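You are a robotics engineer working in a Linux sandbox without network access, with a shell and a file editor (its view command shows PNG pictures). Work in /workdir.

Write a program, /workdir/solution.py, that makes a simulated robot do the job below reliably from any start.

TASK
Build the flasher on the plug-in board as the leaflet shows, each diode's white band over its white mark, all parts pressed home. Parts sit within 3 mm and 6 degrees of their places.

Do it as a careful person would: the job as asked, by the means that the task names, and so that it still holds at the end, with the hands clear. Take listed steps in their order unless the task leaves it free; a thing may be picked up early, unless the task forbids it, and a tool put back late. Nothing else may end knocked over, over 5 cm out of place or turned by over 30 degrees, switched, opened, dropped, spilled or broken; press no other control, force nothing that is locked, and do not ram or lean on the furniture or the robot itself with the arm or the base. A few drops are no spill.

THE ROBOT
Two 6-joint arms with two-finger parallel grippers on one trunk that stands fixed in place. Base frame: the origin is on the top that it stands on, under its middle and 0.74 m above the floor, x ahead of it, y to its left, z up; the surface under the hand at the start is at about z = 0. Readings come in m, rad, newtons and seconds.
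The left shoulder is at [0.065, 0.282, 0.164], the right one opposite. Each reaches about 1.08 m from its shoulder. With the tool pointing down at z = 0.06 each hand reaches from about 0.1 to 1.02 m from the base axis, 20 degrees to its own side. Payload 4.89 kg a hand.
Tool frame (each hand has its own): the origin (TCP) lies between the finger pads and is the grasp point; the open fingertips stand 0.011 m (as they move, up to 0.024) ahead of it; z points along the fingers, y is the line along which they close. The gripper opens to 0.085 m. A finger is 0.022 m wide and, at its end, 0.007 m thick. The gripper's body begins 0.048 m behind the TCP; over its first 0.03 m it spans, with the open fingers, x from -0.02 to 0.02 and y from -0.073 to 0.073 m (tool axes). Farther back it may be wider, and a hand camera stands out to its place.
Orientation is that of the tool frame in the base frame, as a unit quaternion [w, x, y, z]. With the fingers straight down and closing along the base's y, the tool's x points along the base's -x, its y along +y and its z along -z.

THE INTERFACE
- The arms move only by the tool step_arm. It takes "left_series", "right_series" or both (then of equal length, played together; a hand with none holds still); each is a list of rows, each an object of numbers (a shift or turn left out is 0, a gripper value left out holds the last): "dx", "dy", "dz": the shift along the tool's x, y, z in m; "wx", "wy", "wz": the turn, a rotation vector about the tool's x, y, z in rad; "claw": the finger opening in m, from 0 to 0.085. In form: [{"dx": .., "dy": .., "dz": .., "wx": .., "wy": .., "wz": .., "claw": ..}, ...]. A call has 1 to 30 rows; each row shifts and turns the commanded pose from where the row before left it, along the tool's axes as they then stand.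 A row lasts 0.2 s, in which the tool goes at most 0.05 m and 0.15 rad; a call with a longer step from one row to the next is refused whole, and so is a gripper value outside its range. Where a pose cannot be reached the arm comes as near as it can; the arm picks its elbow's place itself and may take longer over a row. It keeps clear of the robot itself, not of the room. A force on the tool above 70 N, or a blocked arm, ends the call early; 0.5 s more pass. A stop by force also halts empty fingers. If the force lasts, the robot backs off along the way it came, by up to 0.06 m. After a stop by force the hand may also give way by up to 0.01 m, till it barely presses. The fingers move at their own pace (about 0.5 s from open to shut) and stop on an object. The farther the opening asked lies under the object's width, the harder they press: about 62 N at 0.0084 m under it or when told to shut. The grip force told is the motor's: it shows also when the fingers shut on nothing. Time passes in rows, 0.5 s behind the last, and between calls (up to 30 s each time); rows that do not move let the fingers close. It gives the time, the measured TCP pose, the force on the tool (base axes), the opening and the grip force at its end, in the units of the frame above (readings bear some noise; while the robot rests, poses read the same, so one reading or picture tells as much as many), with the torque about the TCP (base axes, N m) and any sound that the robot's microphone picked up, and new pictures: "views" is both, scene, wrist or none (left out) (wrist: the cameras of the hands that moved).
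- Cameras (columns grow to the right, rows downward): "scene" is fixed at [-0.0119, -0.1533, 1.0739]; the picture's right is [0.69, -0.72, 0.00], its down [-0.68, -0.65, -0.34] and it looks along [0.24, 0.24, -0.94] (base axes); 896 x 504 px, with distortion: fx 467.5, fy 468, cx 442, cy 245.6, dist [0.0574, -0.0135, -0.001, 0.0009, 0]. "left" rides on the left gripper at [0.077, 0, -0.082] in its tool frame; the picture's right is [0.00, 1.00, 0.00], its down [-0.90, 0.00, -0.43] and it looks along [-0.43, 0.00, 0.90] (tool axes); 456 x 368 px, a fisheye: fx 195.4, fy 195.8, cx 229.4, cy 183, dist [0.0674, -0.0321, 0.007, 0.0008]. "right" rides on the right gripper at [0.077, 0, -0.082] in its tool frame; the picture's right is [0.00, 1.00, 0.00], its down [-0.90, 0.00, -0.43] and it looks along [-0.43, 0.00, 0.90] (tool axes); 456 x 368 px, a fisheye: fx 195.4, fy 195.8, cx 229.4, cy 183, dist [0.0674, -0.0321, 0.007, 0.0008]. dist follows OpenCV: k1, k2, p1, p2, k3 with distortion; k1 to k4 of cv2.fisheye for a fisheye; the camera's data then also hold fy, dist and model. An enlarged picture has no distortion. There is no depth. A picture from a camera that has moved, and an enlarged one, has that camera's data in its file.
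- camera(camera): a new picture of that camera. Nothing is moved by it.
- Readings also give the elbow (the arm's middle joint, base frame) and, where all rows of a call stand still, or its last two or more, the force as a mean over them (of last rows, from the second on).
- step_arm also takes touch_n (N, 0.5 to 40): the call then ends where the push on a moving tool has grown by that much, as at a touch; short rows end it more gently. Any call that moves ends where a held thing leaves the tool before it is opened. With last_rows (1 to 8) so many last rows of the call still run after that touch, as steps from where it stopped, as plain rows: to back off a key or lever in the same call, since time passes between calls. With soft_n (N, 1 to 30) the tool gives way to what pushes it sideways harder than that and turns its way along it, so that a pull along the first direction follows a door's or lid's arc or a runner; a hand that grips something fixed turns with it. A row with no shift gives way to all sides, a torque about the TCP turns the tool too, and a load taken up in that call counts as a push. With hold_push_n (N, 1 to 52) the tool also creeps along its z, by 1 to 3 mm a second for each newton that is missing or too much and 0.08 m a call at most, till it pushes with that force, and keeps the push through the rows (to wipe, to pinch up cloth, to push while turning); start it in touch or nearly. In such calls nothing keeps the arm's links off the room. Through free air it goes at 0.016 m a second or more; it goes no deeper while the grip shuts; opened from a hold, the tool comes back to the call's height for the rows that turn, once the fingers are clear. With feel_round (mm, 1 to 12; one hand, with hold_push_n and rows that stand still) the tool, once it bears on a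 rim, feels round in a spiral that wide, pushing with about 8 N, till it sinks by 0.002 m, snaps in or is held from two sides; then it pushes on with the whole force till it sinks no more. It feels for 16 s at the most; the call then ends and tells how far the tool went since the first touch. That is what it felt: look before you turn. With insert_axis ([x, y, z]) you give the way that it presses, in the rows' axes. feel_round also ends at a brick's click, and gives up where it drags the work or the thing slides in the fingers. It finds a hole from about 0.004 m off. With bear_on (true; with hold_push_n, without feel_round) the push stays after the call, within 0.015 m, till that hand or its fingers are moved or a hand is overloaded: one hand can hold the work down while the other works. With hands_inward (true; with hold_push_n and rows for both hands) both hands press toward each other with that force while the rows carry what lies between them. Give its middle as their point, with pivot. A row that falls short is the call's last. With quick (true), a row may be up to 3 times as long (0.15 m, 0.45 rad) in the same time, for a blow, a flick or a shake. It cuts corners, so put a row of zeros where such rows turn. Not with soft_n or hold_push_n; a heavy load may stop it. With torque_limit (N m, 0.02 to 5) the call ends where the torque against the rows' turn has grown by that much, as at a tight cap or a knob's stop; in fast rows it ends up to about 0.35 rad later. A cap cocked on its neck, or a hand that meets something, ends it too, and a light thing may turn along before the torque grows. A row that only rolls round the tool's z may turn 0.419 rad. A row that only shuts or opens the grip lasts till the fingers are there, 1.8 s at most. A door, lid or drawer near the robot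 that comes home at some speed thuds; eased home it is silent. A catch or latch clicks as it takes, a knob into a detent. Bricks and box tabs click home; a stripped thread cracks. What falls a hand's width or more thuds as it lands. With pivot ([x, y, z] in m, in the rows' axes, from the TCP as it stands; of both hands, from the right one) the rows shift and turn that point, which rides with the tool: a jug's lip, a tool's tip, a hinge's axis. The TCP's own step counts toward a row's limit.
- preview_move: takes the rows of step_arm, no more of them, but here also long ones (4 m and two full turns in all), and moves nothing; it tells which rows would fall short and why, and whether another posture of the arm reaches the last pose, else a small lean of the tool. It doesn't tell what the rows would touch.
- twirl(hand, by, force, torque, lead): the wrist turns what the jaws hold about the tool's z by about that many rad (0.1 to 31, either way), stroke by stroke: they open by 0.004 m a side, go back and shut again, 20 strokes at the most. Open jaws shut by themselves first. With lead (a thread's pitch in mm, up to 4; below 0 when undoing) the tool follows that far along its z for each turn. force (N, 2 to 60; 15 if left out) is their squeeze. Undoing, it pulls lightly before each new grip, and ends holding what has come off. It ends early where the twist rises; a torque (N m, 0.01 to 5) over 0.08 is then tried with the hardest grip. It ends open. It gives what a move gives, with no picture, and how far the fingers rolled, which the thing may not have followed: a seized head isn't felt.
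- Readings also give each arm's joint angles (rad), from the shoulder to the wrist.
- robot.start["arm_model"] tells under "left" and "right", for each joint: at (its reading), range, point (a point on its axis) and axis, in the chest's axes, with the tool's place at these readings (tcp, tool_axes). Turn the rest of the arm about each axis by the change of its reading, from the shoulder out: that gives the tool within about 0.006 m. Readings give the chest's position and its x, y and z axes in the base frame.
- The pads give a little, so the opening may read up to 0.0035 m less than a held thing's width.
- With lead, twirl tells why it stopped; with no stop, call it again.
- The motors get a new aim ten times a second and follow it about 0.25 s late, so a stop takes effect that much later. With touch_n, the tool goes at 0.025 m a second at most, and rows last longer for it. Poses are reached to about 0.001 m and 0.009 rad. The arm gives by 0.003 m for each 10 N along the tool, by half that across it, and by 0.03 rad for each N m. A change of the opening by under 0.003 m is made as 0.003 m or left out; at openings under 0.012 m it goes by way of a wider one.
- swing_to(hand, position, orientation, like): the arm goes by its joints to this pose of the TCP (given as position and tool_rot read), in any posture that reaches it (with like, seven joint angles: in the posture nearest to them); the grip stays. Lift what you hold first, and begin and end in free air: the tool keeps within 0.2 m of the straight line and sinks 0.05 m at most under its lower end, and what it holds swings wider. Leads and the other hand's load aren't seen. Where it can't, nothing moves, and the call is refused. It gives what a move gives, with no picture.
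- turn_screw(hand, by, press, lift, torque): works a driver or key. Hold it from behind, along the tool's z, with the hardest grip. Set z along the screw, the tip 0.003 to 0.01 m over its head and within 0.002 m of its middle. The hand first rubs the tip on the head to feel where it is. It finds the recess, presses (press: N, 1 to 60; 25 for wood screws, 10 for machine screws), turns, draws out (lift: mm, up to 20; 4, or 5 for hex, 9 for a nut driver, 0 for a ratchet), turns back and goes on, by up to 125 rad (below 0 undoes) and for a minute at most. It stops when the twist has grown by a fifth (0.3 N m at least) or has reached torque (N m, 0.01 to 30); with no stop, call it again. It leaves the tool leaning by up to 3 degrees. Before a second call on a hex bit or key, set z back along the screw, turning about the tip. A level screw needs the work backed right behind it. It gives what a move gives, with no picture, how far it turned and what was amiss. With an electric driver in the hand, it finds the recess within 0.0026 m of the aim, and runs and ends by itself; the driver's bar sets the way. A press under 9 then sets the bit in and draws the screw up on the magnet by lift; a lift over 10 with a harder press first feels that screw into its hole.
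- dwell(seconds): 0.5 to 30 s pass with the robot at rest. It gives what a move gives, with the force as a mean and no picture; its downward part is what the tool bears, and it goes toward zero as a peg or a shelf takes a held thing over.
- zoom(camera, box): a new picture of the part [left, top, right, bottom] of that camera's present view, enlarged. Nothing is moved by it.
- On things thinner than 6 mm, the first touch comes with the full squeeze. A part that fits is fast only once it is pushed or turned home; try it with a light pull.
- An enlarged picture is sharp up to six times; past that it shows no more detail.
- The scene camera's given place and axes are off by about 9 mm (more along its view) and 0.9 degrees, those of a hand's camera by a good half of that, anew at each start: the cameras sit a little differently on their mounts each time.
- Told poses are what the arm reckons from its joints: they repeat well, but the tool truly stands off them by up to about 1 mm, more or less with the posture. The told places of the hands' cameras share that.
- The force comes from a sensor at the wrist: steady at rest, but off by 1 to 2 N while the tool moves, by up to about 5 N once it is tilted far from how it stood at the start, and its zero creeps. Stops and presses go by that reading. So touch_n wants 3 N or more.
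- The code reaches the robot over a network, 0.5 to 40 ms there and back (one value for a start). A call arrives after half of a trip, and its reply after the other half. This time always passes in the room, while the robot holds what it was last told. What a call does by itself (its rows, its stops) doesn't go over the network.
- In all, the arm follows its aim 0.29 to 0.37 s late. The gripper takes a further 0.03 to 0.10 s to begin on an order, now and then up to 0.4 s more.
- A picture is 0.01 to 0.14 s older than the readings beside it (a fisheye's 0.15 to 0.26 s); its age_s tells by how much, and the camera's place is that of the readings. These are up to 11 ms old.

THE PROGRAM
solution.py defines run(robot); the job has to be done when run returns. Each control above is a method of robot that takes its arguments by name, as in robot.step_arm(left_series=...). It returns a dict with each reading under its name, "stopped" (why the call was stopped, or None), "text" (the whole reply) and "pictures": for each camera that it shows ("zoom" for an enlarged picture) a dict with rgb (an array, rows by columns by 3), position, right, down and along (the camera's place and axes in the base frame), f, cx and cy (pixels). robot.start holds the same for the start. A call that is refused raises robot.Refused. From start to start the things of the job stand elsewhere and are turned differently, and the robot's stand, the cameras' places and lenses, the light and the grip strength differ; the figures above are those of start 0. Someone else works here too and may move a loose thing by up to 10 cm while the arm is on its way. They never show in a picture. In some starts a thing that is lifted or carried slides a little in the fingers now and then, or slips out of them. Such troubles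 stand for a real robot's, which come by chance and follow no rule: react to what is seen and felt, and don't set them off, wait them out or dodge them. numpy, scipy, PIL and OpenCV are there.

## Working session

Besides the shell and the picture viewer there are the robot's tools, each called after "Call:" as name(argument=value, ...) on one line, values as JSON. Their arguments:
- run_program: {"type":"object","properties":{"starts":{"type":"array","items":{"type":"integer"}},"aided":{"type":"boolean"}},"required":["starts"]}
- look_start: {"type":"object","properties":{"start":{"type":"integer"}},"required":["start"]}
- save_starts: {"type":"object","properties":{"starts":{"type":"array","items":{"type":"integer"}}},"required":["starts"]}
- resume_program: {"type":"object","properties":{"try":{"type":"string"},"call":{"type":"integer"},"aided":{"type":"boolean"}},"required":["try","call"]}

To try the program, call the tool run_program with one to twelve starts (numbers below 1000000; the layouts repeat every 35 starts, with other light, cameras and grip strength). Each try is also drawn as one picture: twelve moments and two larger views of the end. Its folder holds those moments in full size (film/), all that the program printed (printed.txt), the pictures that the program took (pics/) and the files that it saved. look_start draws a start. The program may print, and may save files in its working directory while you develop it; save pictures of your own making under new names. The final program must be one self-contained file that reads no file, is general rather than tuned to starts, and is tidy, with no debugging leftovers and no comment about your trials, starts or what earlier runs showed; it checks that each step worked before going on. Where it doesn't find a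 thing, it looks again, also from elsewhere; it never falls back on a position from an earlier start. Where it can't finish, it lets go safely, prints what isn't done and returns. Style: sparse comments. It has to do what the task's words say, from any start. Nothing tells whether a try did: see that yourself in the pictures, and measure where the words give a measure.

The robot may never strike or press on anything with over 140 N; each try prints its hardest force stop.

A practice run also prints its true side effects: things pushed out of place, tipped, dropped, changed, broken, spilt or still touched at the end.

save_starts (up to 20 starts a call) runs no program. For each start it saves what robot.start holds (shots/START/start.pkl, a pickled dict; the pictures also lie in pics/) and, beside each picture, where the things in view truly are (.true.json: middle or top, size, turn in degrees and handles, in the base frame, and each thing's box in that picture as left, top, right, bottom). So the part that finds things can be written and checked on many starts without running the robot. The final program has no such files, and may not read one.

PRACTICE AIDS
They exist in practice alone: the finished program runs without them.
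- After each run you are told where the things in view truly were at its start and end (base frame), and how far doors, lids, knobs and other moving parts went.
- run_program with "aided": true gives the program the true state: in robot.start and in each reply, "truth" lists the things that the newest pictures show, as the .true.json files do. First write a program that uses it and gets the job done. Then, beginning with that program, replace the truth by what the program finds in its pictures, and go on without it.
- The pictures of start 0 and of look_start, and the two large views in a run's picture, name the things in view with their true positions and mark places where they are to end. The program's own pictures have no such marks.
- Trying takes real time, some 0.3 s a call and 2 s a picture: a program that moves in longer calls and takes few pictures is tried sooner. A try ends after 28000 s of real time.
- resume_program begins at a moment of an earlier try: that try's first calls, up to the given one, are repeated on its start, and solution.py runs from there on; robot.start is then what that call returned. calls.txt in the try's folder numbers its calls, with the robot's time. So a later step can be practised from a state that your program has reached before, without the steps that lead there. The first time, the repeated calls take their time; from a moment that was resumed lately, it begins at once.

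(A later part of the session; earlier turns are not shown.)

```bash
cd /workdir; cat src/70_bench.py src/78_check.py src/80_holds.py
```

```text
# ---------------------------------------------------------------- the bench

TABLE = box([-0.15, -2, -0.1], [2, 2, 0])
BOARD_SHAPE = join(box(-BOARD_SIZE * [0.5, 0.5, 1], BOARD_SIZE * [0.5, 0.5, 0]),
                   box_mm((-11, 11), (-161, 161), (-22, -15)))
HOLDER_SHAPE = box(-HOLDER_SIZE / 2, HOLDER_SIZE / 2)
LEAFLET_PLATE = pose(about(Y, LEAFLET_LEAN)) @ shift(Z * LEAFLET_SIZE[2] / 2)
LEAFLET_SHAPE = join(placed(LEAFLET_PLATE, box(-LEAFLET_SIZE / 2, LEAFLET_SIZE / 2)),
                     box_mm((100, 200), (-120, 120), (0, 190)))
RESTS = np.array([[swing, -0.25, 1.6, 1.35, np.pi / 2, 0] for swing in (-0.7, -1.2, -1.8, -2.4, -2.85)])


class Part:
    """A plug-in part: on the table it has a pose, in a hand also a grip (its pose in the tool's frame)."""

    def __init__(self, colour, place):
        self.colour, self.pose, self.shape = colour, place, part_solids(colour)
        self.odds, self.quality, self.views = np.zeros(len(FLIPS)), 0.0, []
        self.grip, self.square, self.moves = None, False, 0
        self.slot, self.snapped, self.checked = None, False, False

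    @property
    def middle(self):
        return self.pose[:3, 3]

    @property
    def lead(self):
        """How sure it is which side the pins, and a diode's band, are on."""
        return self.odds[0] - self.odds[1:4 if self.colour in DIODES + ("black",) else 3].max()

    def weigh(self, scores):
        """Adds evidence on the flips of the pose. Returns the flip that is now the likeliest."""
        odds = 0.7 * self.odds + scores
        best = 0 if odds.argmax() == 3 and self.colour not in DIODES + ("black",) else odds.argmax()
        self.odds = odds[best ^ np.arange(len(FLIPS))]
        return FLIPS[best]

    def solids(self):
        return placed(self.pose, self.shape)


class Bench:
    """What is known of the things on the table, and moves that keep clear of them."""

    def __init__(self, robot):
        self.robot, self.hands = robot, [Hand(robot, name) for name in HANDS]
        self.board, self.leaflet, self.holders, self.parts = None, None, [], []

    def other(self, hand):
        return self.hands[1 - self.hands.index(hand)]

    def loose(self):
        return [part for part in self.parts if part.slot is None and part.grip is None]

    def common_ground(self):
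        """The point over the table, near the board, that both hands reach with ease."""
        return np.r_[self.board[0, 3], np.clip(self.board[1, 3], -0.1, 0.1), BOARD_SIZE[2]]

    def things(self, without=()):
        solids = [TRUNK] + [placed(T, HOLDER_SHAPE) for T in self.holders]
        solids += [placed(T, shape) for T, shape in ((self.board, BOARD_SHAPE), (self.leaflet, LEAFLET_SHAPE))
                   if T is not None]
        return join(*solids, *(part.solids() for part in self.parts if part.grip is None and part not in without))

    def ground(self):
        """All that a loose part may rest on, apart from other loose parts."""
        return join(TABLE, self.things(self.loose()))

    def screens(self):
        """The tall things that hide parts of the table."""
        return TRUNK if self.leaflet is None else join(TRUNK, placed(self.leaflet @ shift(-0.006 * X), LEAFLET_SHAPE))

    def bounds(self):
        """The table and the wall, and the places where unknown things may stand."""
        x, y = (0.25, 0) if self.board is None else self.board[:2, 3]
        solids = [TABLE, box([x + 0.43, -2, 0], [2, 2, 2])]
        if self.leaflet is None:
            solids += [box([x + 0.13, -2, 0], [2, 2, 0.28]), box([-0.15, -2, 0], [2, 2, 0.06])]
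        for side in (-1, 1):
            for back, top in ((-0.15, 0.07), (0.29, 0.14), (0.38, 0.29)):
                solids.append(box([back, y + side * 0.58, 0], [2, 2 * side, top]))
        return join(*solids)

    def obstacles(self, hand, without=(), arm=True):
        other = self.other(hand)
        rival = join(other.arm.foot, other.solids()) if arm else other.arm.foot
        return join(self.things(without), self.bounds()), rival

    def room(self, hand, q, shape, without=(), enough=0.03, yielding=True):
        """Least gaps of an arm at these joint angles, once the other one has made way if it is to."""
        if not yielding:
            return hand.arm.room(q, shape, self.obstacles(hand, without), enough)
        gaps, other = hand.arm.room(q, shape, self.obstacles(hand, without, arm=False), enough), self.other(hand)
        solids = join(*hand.arm.solids(np.atleast_2d(q), shape))
        return np.minimum(gaps, np.max([clearance(solids, other.solids(rest), enough) for rest in RESTS], 0))

    def go(self, hand, q, claw=None, pace=1.0):
        """Moves an arm to these joint angles through free air; the other arm makes way."""
        other, shape = self.other(hand), hand.shape(hand.opening if claw is None else max(claw, hand.opening))
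        there, margin = join(*hand.arm.solids(q, shape)), 0.012
        self.clear_of(other, there)
        for attempt in range(4 if other.load is None else 2):
            if attempt == 3:
                self.make_way(hand, other.solids())
            if attempt and other.load is None:
                self.make_way(other, there, far=attempt > 1)
            corners = hand.arm.route(hand.q, q, shape, self.obstacles(hand), margin)
            if corners is not None:
                if hand.travel(corners, pace, claw):
                    return
                margin += 0.012
        raise Setback(f"the {hand.name} arm found no way")

    def make_way(self, hand, solids, far=False):
        """Rests an arm where it is clear of these solids."""
        room = np.array([clearance(hand.solids(q), solids, 0.06) for q in RESTS])
        for k in np.argsort(-room.round(2) - np.arange(len(RESTS)) * (1e-4 if far else -1e-4), kind="stable"):
            if np.abs(hand.q - RESTS[k]).max() < 0.05:
                return
            corners = hand.arm.route(hand.q, RESTS[k], hand.shape(), self.obstacles(hand))
            if corners is not None and hand.travel(corners):
                return

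    def sight(self, hand, q, points, blockers):
        """Which of these points the hand's camera would see from these joint angles."""
        camera = hand.arm.forward(q) @ hand.mount
        pixels = fisheye_pixels(hand.lens, carry(inverse(camera), points))
        seen = ((pixels > 25) & (pixels < np.array(hand.lens["rgb"].shape[1::-1]) - 25)).all(-1)
        if seen.any():
            seen[seen] = first_hit(camera[:3, 3], points[seen] - camera[:3, 3], join(hand.body(q), blockers)) > 1
        return seen

    def look(self, hand, middle, radius):
        view = hand.look(middle, radius)
        if view is not None:
            view.robot = join(*(hand.body() for hand in self.hands))
        return view

    def lookout(self, hand, points, distances, slants, penalty=None, blockers=TRUNK):
        """Takes the camera to a near, free place from which it sees most of these points."""
        q, cameras = hand.lookouts(points.mean(0), distances, slants)
        cost = np.abs(q - hand.q).max(1) + 0.1 * np.abs(q - hand.q).sum(1) + (penalty(cameras) if penalty else 0)
        order, other, options = np.argsort(cost), self.other(hand), []
        blockers = join(blockers, other.arm.stand if other.load is None else other.body())
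        for batch in np.array_split(order, max(len(order) // 40, 1)):
            if len(batch) and (len(options) < 3 or cost[batch[0]] < min(options)[0]):
                for k in batch[self.room(hand, q[batch], hand.shape(), yielding=other.load is None) > 0.018]:
                    share = self.sight(hand, q[k], points, blockers).mean()
                    if share > 0.3:
                        options.append((cost[k] + 5 * (1 - share), k))
        for _, k in sorted(options)[:3]:
            self.clear_of(other, join(balls(points.mean(0), cameras[k, :3, 3], 0.04, 6), hand.solids(q[k])))
            try:
                return self.go(hand, q[k])
            except Setback:
                continue
        raise Setback("there is no place to look from")

    def clear_of(self, hand, solids):
        if hand.load is None and clearance(hand.solids(), solids) < 0.02:
            self.make_way(hand, solids)


# ---------------------------------------------------------------- checking what is known

def slide_fit(evidence, start, frame, reach, swing):
    """The best pose that a part may have slid and turned to in the plane across a frame's z."""
    ticks, turns = np.arange(-reach, reach + MM / 2, 1.5 * MM), np.radians(np.arange(-swing, swing + 1, 4))
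    x, y, turn = grid(ticks, ticks, turns).T
    frame = pose(frame, start[:3, 3])
    trials = frame @ pose(about(Z, turn), np.c_[x, y, 0 * x]) @ inverse(frame) @ start
    scores = evidence.score(trials, 0) + evidence.score(trials, 1, True)
    return trials[np.argmax(scores - np.hypot(x, y) / MM - 25 * np.abs(turn))]


def confirm(bench, part, views):
    """Whether new pictures show a loose part where it is thought to lie. If so, its pose is refined with them."""
    evidence = Evidence(views, part.colour, part.middle, bench.things([part]))
    start = slide_fit(evidence, part.pose, np.eye(3), 3 * MM, 4)
    found = evidence.polish(start, (1, 1, 1, 4, 4, 4))
    if evidence.quality(found) < 0.2 or apart(found, part.pose)[0] > 5 * MM:
        return False
    flip = part.weigh(evidence.score(found @ FLIPS, 1, True))
    old = sorted(part.views, key=lambda view: np.linalg.norm(view.eye - part.middle) / view.f)[:3]
    evidence = Evidence(views + old, part.colour, part.middle, bench.things([part]))
    found = evidence.polish(found @ flip, (2, 2, 2, 5, 5, 5), (1.5, 1, 0.6), [0.2] * len(views) + [1] * len(old))
    part.pose, part.views = evidence.settle(found, floor_at(part.middle, bench.ground())), views + old
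    return True


def measure_grip(bench, hand):
    """Finds with both cameras how a part sits in the fingers. Returns its pose as the other hand has it, or None."""
    part, start = hand.load, hand.tool @ hand.load.grip
    views = [bench.look(one, start[:3, 3], 0.045) for one in (hand, bench.other(hand))]
    if None in views:
        return None
    evidence = Evidence(views, part.colour, start[:3, 3], bench.things(), shaded=True)
    start = slide_fit(evidence, start, hand.tool[:3, :3] @ about(X, np.pi / 2), 12 * MM, 24)
    closing = np.eye(3)[np.abs(part.grip[1, :3]).argmax()]
    found = evidence.polish(start, np.r_[3 - 2.5 * closing, 0.5 + 6 * closing], slack=[0.05, 1.5])
    seen = evidence.polish(found, (2, 2, 2, 0.3, 0.3, 0.3), (2, 1.2, 0.6), [1.5, 0.05])
    part.quality = max(evidence.quality(T) for T in (found, seen))
    if part.quality < SEEN:
        return None
    flip = part.weigh(evidence.score(seen @ FLIPS, 1, True))
    part.grip = inverse(hand.tool) @ found @ flip
    return seen @ flip


def inspect(bench, hand):
    """Brings the other hand's camera to a held part and measures the grip."""
    helper, part = bench.other(hand), hand.load

    def from_the_side():
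        place = hand.tool @ part.grip
        points = carry(place, grid([-0.015, 0.015], [-0.012, 0.012], [-0.025, 0.01]))

        def penalty(cameras):
            toward = unit(cameras[:, :3, 3] - place[:3, 3])
            return (3 * np.abs(toward @ place[:3, 2]) + 3 * np.abs(np.abs(toward @ hand.tool[:3, 1]) - 0.7)
                    + 4 * (apart(cameras, helper.tool @ helper.mount)[0] < 0.05))

        bench.lookout(helper, points, [0.16, 0.22, 0.3], [45, 65, 80], penalty)

    try:
        from_the_side()
    except Setback:
        q = hand.arm.solve(pose(about(Z, np.arange(8) * np.pi / 4) @ about(Y, np.pi), bench.common_ground() + 0.15 * Z))
        bench.go(hand, q[np.nanargmin(np.abs(q - hand.q).max(1))])
        from_the_side()
    return measure_grip(bench, hand) is not None


def squared(grip):
    """A grip as closing jaws make it: the part square to them and in their middle."""
    axis = np.abs(grip[1, :3]).argmax()
    closing = grip[:3, axis] * np.sign(grip[1, axis])
    turn = rotation(np.cross(closing, Y)) @ grip[:3, :3]
    return pose(turn, grip[:3, 3] * [1, 0, 1] + (axis == 2) * turn[:, 2] * PIN_LENGTH / 2)


def standing(bench, part, views):
    """How far a plugged part stands above its place in these pictures; None if it is absent or the wrong way round."""
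    home = bench.board @ slot_pose(part.slot)
    evidence = Evidence(views, part.colour, home[:3, 3], bench.things([part]))
    trials = shift(np.arange(0, 17, 1.5)[:, None] * MM * Z) @ home
    start = trials[np.argmax(evidence.score(trials, 0) + evidence.score(trials, 1))]
    found = evidence.polish(start, (1, 1, 3, 2, 2, 2))
    scores = evidence.score(found @ FLIPS[[0, 3]])
    if evidence.quality(found) < SEEN or (part.colour in DIODES and scores[1] > scores[0] + SURE):
        return None
    return found[2, 3] - home[2, 3]


def look_round(bench, middle, radius, count):
    """Pictures of a spot from several sides."""
    points, views = middle + grid([-0.6, 0, 0.6], [-0.6, 0, 0.6], [0]) * radius, []
    distances = max(0.16, 2 * radius) + np.array([0, 0.06, 0.15])

    def alike(cameras):
        ways = unit(cameras[:, :3, 3] - middle)
        return sum(4 * np.maximum(0.8 - np.arccos(ways @ unit(view.eye - middle) * 0.999), 0) for view in views)

    for _ in range(count):
        for hand in sorted(bench.hands, key=lambda hand: np.linalg.norm(hand.tool[:3, 3] - middle)):
            try:
                bench.lookout(hand, points, distances, [0, 18, 36], alike, bench.screens())
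            except Setback:
                continue
            views += filter(None, [bench.look(hand, middle, radius)])
            break
    return views


def update(bench, views, middle, reach):
    """Brings the list of loose parts near a place up to date with new pictures."""
    for part in [part for part in bench.loose() if (np.abs(part.middle - middle)[:2] < reach).all()]:
        showing = views_of(views, part.middle, bench.screens())
        if len(showing) >= 2 and not confirm(bench, part, showing):
            bench.parts.remove(part)
    find_parts(bench, views, middle, reach)


def refresh(bench, middle, radius=0.14):
    middle = np.r_[middle[:2], 0.015]
    update(bench, look_round(bench, middle, radius, 3), middle, (radius, radius))


def take_stock(bench):
    views = survey(bench)
    find_furniture(bench, views)
    update(bench, views, bench.board[:3, 3] - 0.02 * X, (0.36, 0.5))


# ---------------------------------------------------------------- choosing how to hold a part

WAY_IN = 0.06
BACK, HOVER = shift(-WAY_IN * Z), shift(WAY_IN * Z)
PAD_WIDTH = 22 * MM
STEEP = np.cos(np.radians(50))

# A hold is the tool's pose in the part's frame. A pick without a width takes the part by its corners.
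Pick = namedtuple("Pick", "cost part hand hold opening width")


@functools.cache
def holds(colour):
    """The holds on two opposite sides of a part, with the width of each and how poor it is."""
    half, found = half_size(colour), []
    side, angle, depth, offset = grid([1, -1], np.arange(24) * np.pi / 12, np.array([-6, -2, 2, 6, 11]) * MM,
                                      np.array([0, -4, 4, -8, 8]) * MM).T
    for axis, closing in enumerate(np.eye(3)):
        pins = PIN_LENGTH * (axis == 2)
        width = 2 * half[axis] + pins
        y, z = side[:, None] * closing, about(closing, angle) @ np.roll(closing, 1)
        x = np.cross(y, z)
        places = z * (depth - fingertip(width))[:, None] + x * offset[:, None] - Z * pins / 2
        tools = pose(np.stack([x, y, z], -1), places)

        def under_pad(points):
            local = carry(inverse(tools), points)
            return np.minimum(PAD_WIDTH / 2 - np.abs(local[..., 0]), fingertip(width) - local[..., 2])

        ticks = np.linspace(-0.95, 0.95, 20)
        area = (under_pad(np.roll(grid([0], ticks, ticks), axis, 1) * half) > 0).mean(1) * 4 * half.prod() / half[axis]
        flaw = 1.5 * np.maximum(1 - area / (300 * MM ** 2), 0) + 25 * np.abs(offset) + 10 * np.abs(depth - 6 * MM)
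        good = area > 110 * MM ** 2
        if pins:
            tips = np.sort(under_pad(np.c_[pin_places(colour), 0 * pin_places(colour)[:, 0]]), axis=1)
            good &= (tips[:, -1] > 3.5 * MM) | (tips[:, -2] > MM)
        found.append((tools[good], np.full(good.sum(), width), flaw[good] + 0.4 * (axis == 2)))
    return [np.concatenate(column) for column in zip(*found)]


def corner_holds(part):
    """Holds from straight above at any turn, on whatever comes between the fingers, with the width of each."""
    ticks = np.linspace(-1, 1, 7)
    points = np.concatenate([solid[:3] + grid(ticks, ticks, ticks) * solid[12:15] for solid in part.shape])
    yaw, depth, offset = grid(np.arange(48) * np.pi / 24, np.array([-3, 2, 6]) * MM, np.array([0, -4, 4, -8, 8]) * MM).T
    tools = inverse(part.pose) @ pose(about(Z, yaw) @ about(Y, np.pi), part.middle)
    tools = tools @ shift(np.c_[offset, 0 * offset, depth - fingertip(0.04)])
    local = carry(inverse(tools), points)
    taken = (np.abs(local[..., 0]) < PAD_WIDTH / 2 + 2 * MM) & (local[..., 2] < fingertip(0.04) + 2 * MM)
    low, high = np.where(taken, local[..., 1], 1).min(1), np.where(taken, local[..., 1], -1).max(1)
    good = high - low > 0.015
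    widths = np.ceil((high - low) / (2 * MM)) * 2 * MM
    tools, flaws = tools @ shift((low + high)[:, None] / 2 * Y), 1 + 60 * np.abs(offset) - 80 * depth
    return tools[good], widths[good], flaws[good]


def from_top(tools, widths, slack=1.0):
    """Whether a part can be pressed into the board with these holds."""
    tip = tools[..., :3, 3] + tools[..., :3, 2] * fingertip(widths)[..., None]
    return ((tools[..., 2, 2] < -np.cos(0.2 * slack)) & (np.hypot(tip[..., 0], tip[..., 1]) < 6 * MM * slack)
            & (tip[..., 2] > -(8 + 2 * slack) * MM) & (tip[..., 2] < (1 + 2 * slack) * MM))


def top_holds(colour):
    """The holds by which a part is taken over from the other hand."""
    widths = 2 * half_size(colour)[[1, 1, 0, 0]]
    turns = about(Z, np.array([0, 2, 1, 3]) * np.pi / 2) @ about(Y, np.pi)
    return pose(turns, (fingertip(widths) - 6 * MM)[:, None] * Z), widths


def gaps_by_width(tools, widths, shape, fixed, enough=0.01):
    """Least gaps between fixed solids and grippers whose shape depends on the width."""
    gaps = np.zeros(len(tools))
    for width in np.unique(widths):
        gaps[widths == width] = clearance(placed(tools[widths == width], shape(width)), fixed, enough)
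    return gaps


def can_pass(tools, widths, hold, width):
    """Whether a second hand can come in to a hold, and the first then leave these."""
    def moving(width):
        return swept(gripper_solids(width + 0.012), WAY_IN)

    return np.minimum(gaps_by_width(tools, widths, gripper_solids, placed(hold, moving(width))),
                      gaps_by_width(tools, widths, moving, placed(hold, gripper_solids(width)))) > 2.5 * MM


def reach_all(hand, *tools):
    """Joint angles for poses that follow each other in straight moves; nan where one of them is out of reach."""
    q = np.array([hand.arm.solve(T) for T in tools])
    return np.where((np.abs(q - q[0]).max((0, -1)) < 0.7)[..., None], q, np.nan)


def seats(bench, hand, part, slots, hold, width):
    """The slots that a hand can put a part into with a hold: (slot, the part's pose there, joint angles above it)."""
    flips = FLIPS[:1] if part.colour in DIODES + ("black",) else FLIPS[[0, 3]]
    options = [(slot, bench.board @ slot_pose(slot) @ flip)
               for slot in slots if slot[0] == part.colour for flip in flips]
    if not options:
        return []
    homes, shape = np.array([home for _, home in options]), gripper_solids(width + 0.01)
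    tools, strays = homes @ hold, join(TRUNK, *(other.solids() for other in bench.loose() if other is not part))
    low, high, pressing = reach_all(hand, shift(0.004 * Z) @ tools, HOVER @ tools, shift(-0.02 * Z) @ tools)
    good = np.isfinite(low[:, 0]) & (clearance(placed(homes, part.shape), strays) > 3 * MM)
    for q, solids, least in ((low, shape, MM), (high, shape, 0.008), (pressing, shape[6:], 0)):
        if good.any():
            good[good] = bench.room(hand, q[good], solids, [part], 0.01) > least
    return [(*options[k], high[k]) for k in np.nonzero(good)[0]]


def has_seat(bench, part, slots):
    return any(seats(bench, hand, part, slots, hold, width)
               for hand in bench.hands for hold, width in zip(*top_holds(part.colour)))


def remaining_effort(bench, hand, part, slots, tools, widths):
    """What is left to do after each of these holds: plug in (0), hand over first (1), or lay down and pick again."""
    effort = np.where(np.abs(tools[:, 1, 2]) > STEEP, 3.0, 4.0)
    for hold, width, extra in zip(*top_holds(part.colour), (1, 1, 1.3, 1.3)):
        if seats(bench, bench.other(hand), part, slots, hold, width):
            passing = extra + 0.8 * np.maximum(tools[:, 2, 2], 0)
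            effort = np.where(can_pass(tools, widths, hold, width), np.minimum(effort, passing), effort)
    for k in np.nonzero(from_top(tools, widths))[0]:
        if seats(bench, hand, part, slots, tools[k], widths[k]):
            effort[k] = 0.3 * abs(tools[k, 0, 1])
    return effort


def best_pick(bench, part, slots, rough=False):
    """The best way to pick a part up where it lies, or None."""
    tools, widths, flaws = corner_holds(part) if rough else holds(part.colour)
    world = part.pose @ tools
    keep = world[:, 2, 2] < -STEEP
    keep[keep] = gaps_by_width(world[keep], widths[keep], gripper_solids, TABLE) > 2 * MM
    tools, widths, world = tools[keep], widths[keep], world[keep]
    flaws = flaws[keep] + 1.5 * (1 + world[:, 2, 2])

    fixed, best, openings, sideways = bench.things([part]), np.zeros(len(tools)), widths.copy(), 0 * widths
    for spare, aside in np.array([(7, 0), (4.5, 0), (4.5, 2), (4.5, -2), (3, 0), (3, 1.5), (3, -1.5), (1.5, 0)]) * MM:
        k = np.nonzero(best < spare - abs(aside))[0]
        gaps = gaps_by_width(world[k] @ shift(aside * Y), widths[k] + 2 * spare,
                             lambda opening: swept(gripper_solids(opening), WAY_IN), fixed)
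        gaps = np.minimum(gaps, spare - abs(aside))
        k, gaps = k[gaps > best[k]], gaps[gaps > best[k]]
        best[k], openings[k], sideways[k] = gaps, widths[k] + 2 * spare, aside
    keep = best > 0.7 * MM
    tools, widths, openings = (tools @ shift(sideways[:, None] * Y))[keep], widths[keep], openings[keep]
    flaws, world = flaws[keep] + 4 * MM / best[keep], part.pose @ tools

    options = []
    for hand in bench.hands if keep.any() else ():
        q = reach_all(hand, world, world @ BACK, HOVER @ world)
        k = np.nonzero(np.isfinite(q[0, :, 0]))[0]
        effort = 4 if rough or not len(k) else remaining_effort(bench, hand, part, slots, tools[k], widths[k])
        cost = flaws[k] + effort + 0.04 * np.abs(q[1, k] - hand.q).max(1) + max(-hand.arm.side * part.middle[1], 0)
        for gap, angle in (apart(world[k], old) for old in hand.tried):
            cost += (gap < 0.03) * (0.3 + 1.5 * (angle < 0.4))
        k, cost = k[np.argsort(cost)], np.sort(cost)
        for first in range(0, len(k), 24):
            batch = k[first:first + 24]
            shape = gripper_solids(openings[batch].max())[6:]
            room = bench.room(hand, q[:, batch].reshape(-1, 6), shape, [part], 0.012).reshape(3, -1).min(0)
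            for cost_here, index, gap in zip(cost[first:], batch, room):
                if gap > 4 * MM:
                    options.append(Pick(cost_here + 0.012 / gap - 1, part, hand, tools[index], openings[index],
                                        None if rough else widths[index]))
            if (room > 0.01).any():
                break
    return min(options, key=lambda pick: pick.cost, default=None)


def plan_pick(bench, part, slots):
    picks = [best_pick(bench, part, slots)]
    if picks[0] is None or picks[0].cost > 5.5:
        picks.append(best_pick(bench, part, slots, rough=True))
    return min(filter(None, picks), key=lambda pick: pick.cost, default=None)
```

```bash
cd /workdir; cat src/20_geom.py src/30_arm.py; cat build.py mk.sh xp.py ed.py
```

```text
# ---------------------------------------------------------------- poses and solids

def pose(turn=np.eye(3), place=np.zeros(3)):
    turn, place = np.asarray(turn, float), np.asarray(place, float)
    T = np.zeros(np.broadcast_shapes(turn.shape[:-2], place.shape[:-1]) + (4, 4))
    T[..., :3, :3], T[..., :3, 3], T[..., 3, 3] = turn, place, 1
    return T


def shift(place):
    return pose(place=place)


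def rotation(vector):
    vector = np.array(vector, float)
    return Rotation.from_rotvec(vector.reshape(-1, 3)).as_matrix().reshape(vector.shape[:-1] + (3, 3))


def about(axis, angle):
    return rotation(np.asarray(angle, float)[..., None] * axis)


def rotvec(turn):
    return Rotation.from_matrix(np.array(turn).reshape(-1, 3, 3)).as_rotvec().reshape(turn.shape[:-2] + (3,))


def nudge(six):
    return pose(rotation(six[..., 3:]), six[..., :3])


def inverse(T):
    back = np.swapaxes(T[..., :3, :3], -1, -2)
    return pose(back, -(back @ T[..., :3, 3:])[..., 0])


def carry(T, points):
    """Points (n, 3) moved by poses (..., 4, 4)."""
    return points @ np.swapaxes(T[..., :3, :3], -1, -2) + T[..., None, :3, 3]


def unit(v):
    return v / np.maximum(np.linalg.norm(v, axis=-1, keepdims=True), 1e-12)


def axes_from(z, x):
    z, x = np.broadcast_arrays(unit(np.asarray(z, float)), np.asarray(x, float))
    y = unit(np.cross(z, x))
    return np.stack([np.cross(y, z), y, z], -1)


def apart(A, B):
    """Distance and angle between poses."""
    trace = (A[..., :3, :3] * B[..., :3, :3]).sum((-1, -2))
    return np.linalg.norm(A[..., :3, 3] - B[..., :3, 3], axis=-1), np.arccos(np.clip((trace - 1) / 2, -1, 1))


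def between(A, B, share):
    share = np.asarray(share, float)[..., None]
    turn = A[:3, :3] @ rotation(share * rotvec(A[:3, :3].T @ B[:3, :3]))
    return pose(turn, A[:3, 3] + share * (B[:3, 3] - A[:3, 3]))


def grid(*ranges):
    return np.stack(np.meshgrid(*ranges, indexing="ij"), -1).reshape(-1, len(ranges))


# A solid is a rounded box, held as one row: middle (3), axes (9), half size (3), radius of the rounding.

def box(low, high):
    low, high = np.minimum(low, high), np.maximum(low, high)
    return np.r_[(low + high) / 2, np.eye(3).ravel(), (high - low) / 2, 0][None]


def box_mm(x, y, z):
    return box(*np.array([x, y, z]).T * MM)


def balls(start, end, radius, count):
    share = np.linspace(0, 1, count)[:, None]
    middles = np.asarray(start, float)[..., None, :] * (1 - share) + np.asarray(end, float)[..., None, :] * share
    rest = np.broadcast_to(np.r_[np.eye(3).ravel(), 0, 0, 0, radius], middles.shape[:-1] + (13,))
    return np.concatenate([middles, rest], -1)


def join(*groups):
    lead = np.broadcast_shapes(*(g.shape[:-2] for g in groups))
    return np.concatenate([np.broadcast_to(g, lead + g.shape[-2:]) for g in groups], -2)


def placed(T, solids):
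    turned = T[..., None, :3, :3] @ solids[:, 3:12].reshape(-1, 3, 3)
    lead = turned.shape[:-2]
    return np.concatenate([carry(T, solids[:, :3]), turned.reshape(lead + (9,)),
                           np.broadcast_to(solids[:, 12:], lead + (4,))], -1)


def point_gaps(points, solids):
    """Distances (..., k) from points to the surfaces of k solids."""
    axes = solids[:, 3:12].reshape(-1, 3, 3)
    local = points @ axes.transpose(1, 0, 2).reshape(3, -1) - np.einsum("ki,kij->kj", solids[:, :3], axes).ravel()
    out = np.abs(local.reshape(points.shape[:-1] + (-1, 3))) - solids[:, 12:15]
    inside = np.minimum(np.maximum(np.maximum(out[..., 0], out[..., 1]), out[..., 2]), 0)
    np.maximum(out, 0, out=out)
    return np.sqrt(np.einsum("...i,...i", out, out)) + inside - solids[:, 15]


def box_gaps(a, b):
    """Lower bound of the distance between paired solids, by separating axes."""
    A, B = a[:, 3:12].reshape(-1, 3, 3), b[:, 3:12].reshape(-1, 3, 3)
    R = A.transpose(0, 2, 1) @ B
    t = np.einsum("nij,ni->nj", A, b[:, :3] - a[:, :3])
    own, other = np.broadcast_to(np.eye(3), R.shape), R.transpose(0, 2, 1)
    crossed = np.cross(own[:, :, None], other[:, None, :]).reshape(-1, 9, 3)
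    corner = t - np.clip(t, -a[:, 12:15], a[:, 12:15])
    axes = np.concatenate([own, other, crossed, corner[:, None]], 1)
    length = np.linalg.norm(axes, axis=-1)
    gap = np.abs(axes @ t[..., None]) - np.abs(axes) @ a[:, 12:15, None] - np.abs(axes @ R) @ b[:, 12:15, None]
    return np.where(length > 1e-6, gap[..., 0] / np.maximum(length, 1e-6), -1).max(1) - a[:, 15] - b[:, 15]


def clearance(moving, fixed, enough=0.03):
    """Least gap (...) between solids (..., n) and fixed solids, counted up to `enough`."""
    lead, moving = moving.shape[:-2], moving.reshape((-1,) + moving.shape[-2:])
    least = np.full(len(moving), float(enough))
    if not len(moving) or not len(fixed):
        return least.reshape(lead)
    reach = np.linalg.norm(moving[..., 12:15], axis=-1) + moving[..., 15]
    middle = moving[..., :3].mean(0)
    spread = (np.linalg.norm(moving[..., :3] - middle, axis=-1) + reach).max(0)
    near = point_gaps(middle, fixed) - spread[:, None] < enough
    if near.any():
        rows = near.any(1)
        moving, reach, fixed = moving[:, rows], reach[:, rows], fixed[near.any(0)]
        gaps = point_gaps(moving[..., :3], fixed) - reach[..., None]
        i, j, k = np.nonzero((gaps < enough) & moving[..., 12:15].any(-1)[..., None])
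        gaps[i, j, k] = np.maximum(gaps[i, j, k], box_gaps(moving[i, j], fixed[k]))
        least = np.minimum(least, gaps.min((1, 2)))
    return least.reshape(lead)


def first_hit(eye, rays, solids):
    """How far along each ray (in its own length) the first solid lies."""
    hit = np.full(rays.shape[:-1], np.inf, np.float32)
    ways = unit(rays.reshape(-1, 3))
    middle, toward = unit(ways.mean(0)), solids[:, :3] - eye
    size = (np.linalg.norm(solids[:, 12:15], axis=1) + solids[:, 15]) / np.linalg.norm(toward, axis=1)
    cone = np.arccos(min((ways @ middle).min(), 1)) + np.where(size < 1, np.arcsin(np.minimum(size, 1)), np.pi)
    for solid in solids[np.arccos(np.clip(unit(toward) @ middle, -1, 1)) <= cone]:
        to = solid[:3] - eye
        if solid[15]:
            length, along = (rays * rays).sum(-1), rays @ to
            inside = along ** 2 - length * (to @ to - solid[15] ** 2)
            t = np.where(inside > 0, (along - np.sqrt(np.abs(inside))) / length, np.inf)
        else:
            axes = solid[3:12].reshape(3, 3)
            slope = 1 / (rays @ axes + 1e-12)
            mid, wide = (to @ axes) * slope, solid[12:15] * np.abs(slope)
            low, high = mid - wide, mid + wide
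            t = np.maximum(np.maximum(low[..., 0], low[..., 1]), low[..., 2])
            t[t > np.minimum(np.minimum(high[..., 0], high[..., 1]), high[..., 2])] = np.inf
        hit = np.where((t > 0) & (t < hit), t, hit)
    return hit


def floor_at(place, ground):
    """The height of the level surface under a place; parts and other tall things do not count."""
    low = ground[ground[:, 2] < BOARD_SIZE[2]]
    return max(0.2 - first_hit(place * [1, 1, 0] + 0.2 * Z, -Z[None], low)[0], 0)


def part_solids(colour):
    half = half_size(colour)
    solids = [box(-half, half)]
    for x, y in pin_places(colour):
        solids.append(box([x - PIN_RADIUS, y - PIN_RADIUS, -half[2] - PIN_LENGTH],
                          [x + PIN_RADIUS, y + PIN_RADIUS, -half[2]]))
    return join(*solids)


def fingertip(opening):
    """How far the fingertips stand ahead of the TCP."""
    return np.interp(opening / MM, [0, 18, 38, 55, 70, 85], [24, 23.8, 22, 19.5, 16, 11]) * MM


def finger_solids(opening):
    tip, y = fingertip(opening) / MM, opening / MM / 2
    return join(*(box_mm((-wide, wide), (side * inner, side * outer), (back, front)) for side in (-1, 1)
                  for wide, inner, outer, back, front in ((11, y, y + 7, tip - 38, tip),
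                                                          (7.5, y + 7, y + 13.5, tip - 38, tip - 6),
                                                          (14, y, y + 30, -50, tip - 38))))


def gripper_solids(opening):
    return join(finger_solids(opening),
                box_mm((-20, 20), (-70, 70), (-105, -43)),
                box_mm((-55, -30), (-16, 16), (-124, -85)),
                box_mm((30, 100), (-15, 15), (-132, -84)),
                balls(-0.125 * Z, -0.265 * Z, 0.043, 6))


def swept(solids, length):
    """The room that solids in the tool's frame take as the tool comes in along its z."""
    return solids + np.eye(16)[14] * length / 2 - np.eye(16)[2] * length / 2


def column(x, y, radius, height):
    slab = box([-radius, -0.415 * radius, 0], [radius, 0.415 * radius, height])
    return placed(pose(about(Z, np.arange(4) * np.pi / 4), [x, y, 0]), slab)[:, 0]


TRUNK = join(column(0, 0, 0.051, 0.072),
             box_mm((-120, 74), (-26, 26), (72, 98)),
             box_mm((-120, -50), (-34, 34), (72, 118)),
             balls([-0.002, 0, 0.1], [-0.19, 0, 0.9], 0.022, 30))


# ---------------------------------------------------------------- arms

GUARD = 0.024  # the robot refuses to bring its links closer than this to a hand


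class Arm:
    """Kinematics and shape of one arm, measured off the told arm model."""

    def __init__(self, start, hand):
        model, joints = start["arm_model"][hand], [0, 1, 3, 4, 5, 6]
        points = np.array(model["point"])[joints] + start["chest position"]
        axes = np.array(model["axis"])[joints]
        self.side = 1.0 if hand == "left" else -1.0
        self.limits = np.array(model["range"])[joints]
        self.base = points[0]
        self.upper, self.fore = (np.linalg.norm(np.cross(points[k + 1] - points[k], axes[1])) for k in (1, 2))
        self.offsets = (points[1:5] - points[0]) @ axes[1]
        self.wrist = np.linalg.norm(np.cross(points[5] - points[4], axes[5]))
        self.tool = abs((np.array(model["tcp"]) + start["chest position"] - points[4]) @ axes[5])
        self.allowed = np.c_[np.maximum(self.limits[:, 0] + 0.06, [-3, -3, 0.25, -3, 0.3, -4]),
                             np.minimum(self.limits[:, 1] - 0.06, [3, 3, 3, 5, 2.6, 4])]
        self.stand = join(column(*self.base[:2], 0.076, 0.025), column(*self.base[:2], 0.064, 0.235))
        self.foot = join(self.stand, balls(self.base - 0.1 * Z, self.base + 0.02 * Z, 0.062 + GUARD, 5))

    def skeleton(self, q):
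        q = np.asarray(q, float)[..., None]
        yaw, bend = -self.side * q[..., 0, :], q[..., 1, :] + q[..., 2, :]
        pitch = bend - q[..., 3, :]
        out, across = np.cos(yaw) * X + np.sin(yaw) * Y, np.cos(yaw) * Y - np.sin(yaw) * X
        elbow = self.base + self.upper * (np.sin(q[..., 1, :]) * out + np.cos(q[..., 1, :]) * Z)
        wrist = elbow + self.fore * (np.sin(bend) * out + np.cos(bend) * Z)
        link, under = np.cos(pitch) * out - np.sin(pitch) * Z, -np.sin(pitch) * out - np.cos(pitch) * Z
        z = np.sin(q[..., 4, :]) * under - self.side * np.cos(q[..., 4, :]) * across
        x = self.side * np.sin(q[..., 5, :]) * np.cross(z, link) - np.cos(q[..., 5, :]) * link
        place = wrist + self.offsets[3] * across + self.wrist * link + self.tool * z
        return pose(np.stack([x, np.cross(z, x), z], -1), place), across, elbow, wrist, link

    def forward(self, q):
        return self.skeleton(q)[0]

    def solve(self, T, strict=True):
        """Joint angles for tool poses; nan where there are none."""
        x, z = T[..., :3, 0], T[..., :3, 2]
        d = T[..., :3, 3] - self.tool * z - self.base
        with np.errstate(invalid="ignore"):
            radius = np.hypot(d[..., 0], d[..., 1])
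            yaw = np.arctan2(d[..., 1], d[..., 0]) - np.arcsin(self.offsets[3] / radius)
            cos, sin = np.cos(yaw), np.sin(yaw)
            q5 = np.arccos(np.clip(self.side * (z[..., 0] * sin - z[..., 1] * cos), -1, 1))
            pitch = np.arctan2(-z[..., 0] * cos - z[..., 1] * sin, -z[..., 2])
            link = np.stack([np.cos(pitch) * cos, np.cos(pitch) * sin, -np.sin(pitch)], -1)
            out = d[..., 0] * cos + d[..., 1] * sin - self.wrist * np.cos(pitch)
            up = d[..., 2] + self.wrist * np.sin(pitch)
            q3 = np.arccos((out ** 2 + up ** 2 - self.upper ** 2 - self.fore ** 2) / (2 * self.upper * self.fore))
            q2 = np.arctan2(out, up) - np.arctan2(self.fore * np.sin(q3), self.upper + self.fore * np.cos(q3))
            q6 = np.arctan2(self.side * (x * np.cross(z, link)).sum(-1), -(x * link).sum(-1))
            q = np.stack([-self.side * yaw, q2, q3, q2 + q3 - pitch, q5, q6], -1)
            middle = self.limits.mean(1)
            q = middle + (q - middle + np.pi) % (2 * np.pi) - np.pi
            good = np.isfinite(q).all(-1)
            if strict:
                good &= ((q > self.allowed[:, 0]) & (q < self.allowed[:, 1])).all(-1) & (radius > 0.17)
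        return np.where(good[..., None], q, np.nan)

    def solids(self, q, hand_solids, guard=GUARD):
        """The arm's inner links, its forearm, and its wrist with the hand."""
        T, across, elbow, wrist, link = self.skeleton(q)
        inward = -self.side * across
        inner = join(balls(self.base + 0.08 * inward, self.base + 0.158 * inward, 0.062 + guard, 3),
                     balls(self.base + 0.138 * inward, elbow + 0.138 * inward, 0.056 + guard, 8),
                     balls(elbow + 0.15 * inward, elbow + 0.01 * inward, 0.066 + guard, 4))
        fore = balls(elbow + 0.007 * inward, wrist + 0.007 * inward, 0.044 + guard, 9)
        outer = join(balls(wrist - 0.015 * inward, wrist + 0.134 * inward, 0.046 + guard / 2, 5),
                     balls(wrist + 0.134 * inward - 0.02 * link, wrist + 0.134 * inward + 0.05 * link, 0.046, 3),
                     placed(T, hand_solids))
        return inner, fore, outer

    def room(self, q, hand_solids, obstacles, enough=0.03):
        """Least gap of the arm to itself and to its obstacles: the things round it and the other arm."""
        q, (things, rival) = np.atleast_2d(q), obstacles
        inner, fore, outer = self.solids(q, hand_solids)
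        gap = np.min([clearance(join(*self.solids(q, hand_solids, 0)), things, enough),
                      clearance(join(inner, fore, outer), rival, enough), clearance(outer, self.foot, enough)], 0)
        for links, own, slack in ((inner, outer, 0), (fore, outer[:, 8:], GUARD)):
            local = np.einsum("nlok,nokj->nloj", links[:, :, None, :3] - own[:, None, :, :3],
                              own[..., 3:12].reshape(len(q), -1, 3, 3))
            gaps = np.linalg.norm(np.maximum(np.abs(local) - own[:, None, :, 12:15], 0), axis=-1)
            gap = np.minimum(gap, (gaps - links[:, :, None, 15] - own[:, None, :, 15]).min((1, 2)) + slack)
        return gap

    def steps(self, a, b, shift_step, turn_step):
        """Joint angles from a to b, so close together that the tool's steps keep within these bounds."""
        T = self.forward(np.linspace(a, b, 9))
        way, turn = apart(T[:-1], T[1:])
        count = max(8 * way.max() / shift_step, 8 * turn.max() / turn_step, np.abs(b - a).max() / turn_step)
        return np.linspace(a, b, int(count) + 2)[1:]

    def route(self, start, goal, hand_solids, obstacles, margin=0.012):
        """Corners of a free path in joint space, or None."""
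        ends = self.room(np.array([start, goal]), hand_solids, obstacles) - MM
        places = self.forward(np.array([start, goal]))[:, :3, 3]

        def free(a, b):
            q = self.steps(a, b, 0.015, 0.08)
            T = self.forward(q)
            if not np.isfinite(self.solve(T, strict=False)).all():
                return False
            wrist = T[:, :3, 3] - self.tool * T[:, :3, 2] - self.base
            away = np.linalg.norm(T[:, None, :3, 3] - places, axis=-1)
            need = np.minimum((ends + 0.25 * np.maximum(away - 0.02, 0)).min(1), margin)
            return (np.abs(self.solve(T, strict=False) - q).max() < 0.01 and np.hypot(*wrist[:, :2].T).min() > 0.155
                    and (self.room(q, hand_solids, obstacles, margin + MM) >= need).all())

        if free(start, goal):
            return [start, goal]
        trees = [[(start, None)], [(goal, None)]]
        for attempt in range(300):
            if attempt < 6:
                root = self.forward([start, goal][attempt % 2])
                aim = self.solve(shift(Z * 0.07 * (attempt // 2 + 1)) @ root)
            else:
                share = RNG.uniform(0, 1, 6)
                aim = start * share + goal * (1 - share) + RNG.normal(size=6) * min(0.25 + attempt / 150, 0.9)
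                aim = np.clip(aim - [0, 0.1, 0.2, 0.3, 0, 0], *self.allowed.T)
            if not np.isfinite(aim).all() or self.room(aim, hand_solids, obstacles)[0] < margin:
                continue
            linked = []
            for tree in trees:
                nearest = sorted(tree, key=lambda node: np.abs(node[0] - aim).sum())[:2]
                parent = next((node for node in nearest if free(node[0], aim)), None)
                if parent:
                    tree.append((aim, parent))
                    linked.append(tree[-1])
            if len(linked) == 2:
                path = []
                for node in (linked[0], linked[1][1]):
                    path.reverse()
                    while node:
                        path.append(node[0])
                        node = node[1]
                k = 0
                while k < len(path) - 2:
                    if free(path[k], path[k + 2]):
                        del path[k + 1]
                    else:
                        k += 1
                return path
        return None


import sys,glob
# build.py [dev files...]: concatenates src/*.py (+ dev files) into solution.py
s=''.join(open(f).read() for f in sorted(glob.glob('/workdir/src/*.py')))
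open('/workdir/sol.py','w').write(s)
if len(sys.argv)>1 and sys.argv[1]=='-n': sys.exit()
for f in sys.argv[1:]: s+='\n\n'+open('/workdir/dev/'+f+'.py').read()
open('/workdir/solution.py','w').write(s.rstrip()+'\n')
mk () 
{ 
    python3 - "$1" <<'E'
import sys,textwrap
open('/workdir/solution.py','w').write(open('/workdir/xp.py').read().replace('#BODY',textwrap.indent(sys.argv[1],'    ')))
E

}
import numpy as np
def run(robot):
    h = min(("left", "right"), key=lambda h: robot.start[h + "_position"][2])
    def show(tag, r): print(tag, np.round(np.array(r[h + "_position"]) * 1e3, 1), "F", np.round(r[h + "_force"]), "w", round(r[h + "_gripper_width"] * 1e3, 1), "g", r[h + "_gripper_force"], (r.get("stopped") or "")[:90]); return r
    def go(tag, rows, **o): return show(tag, robot.step_arm(**{h + "_series": rows}, **o))
    def truth(): print([(x["name"][:5], x["centre"], x["yaw"], x["tilt"]) for x in robot.camera(camera=h).get("truth", []) if abs(x["centre"][1] - .1) < .04 and x["centre"][0] < .36])
    still = [{"dz": 0.0}]
    show("start", robot.start); print(h, robot.start[h + "_tool_rot"]); truth()
#BODY
def sub(f,a,b,n=1):
    f='/workdir/'+(f if '/' in f else 'src/'+f); s=open(f).read(); assert a in s,(f,a); open(f,'w').write(s.replace(a,b,n))
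def put(f,name,new):
    """replaces a top-level def (or 'Class.method') by new text"""
    import ast
    f='/workdir/'+(f if '/' in f else 'src/'+f); s=open(f).read(); body=ast.parse(s).body
    for part in name.split('.'):
        node=next(n for n in body if getattr(n,'name',None)==part); body=node.body
    L=s.split('\n'); first=min([node.lineno]+[d.lineno for d in node.decorator_list])
    open(f,'w').write('\n'.join(L[:first-1]+new.strip('\n').split('\n')+L[node.end_lineno:]))
```

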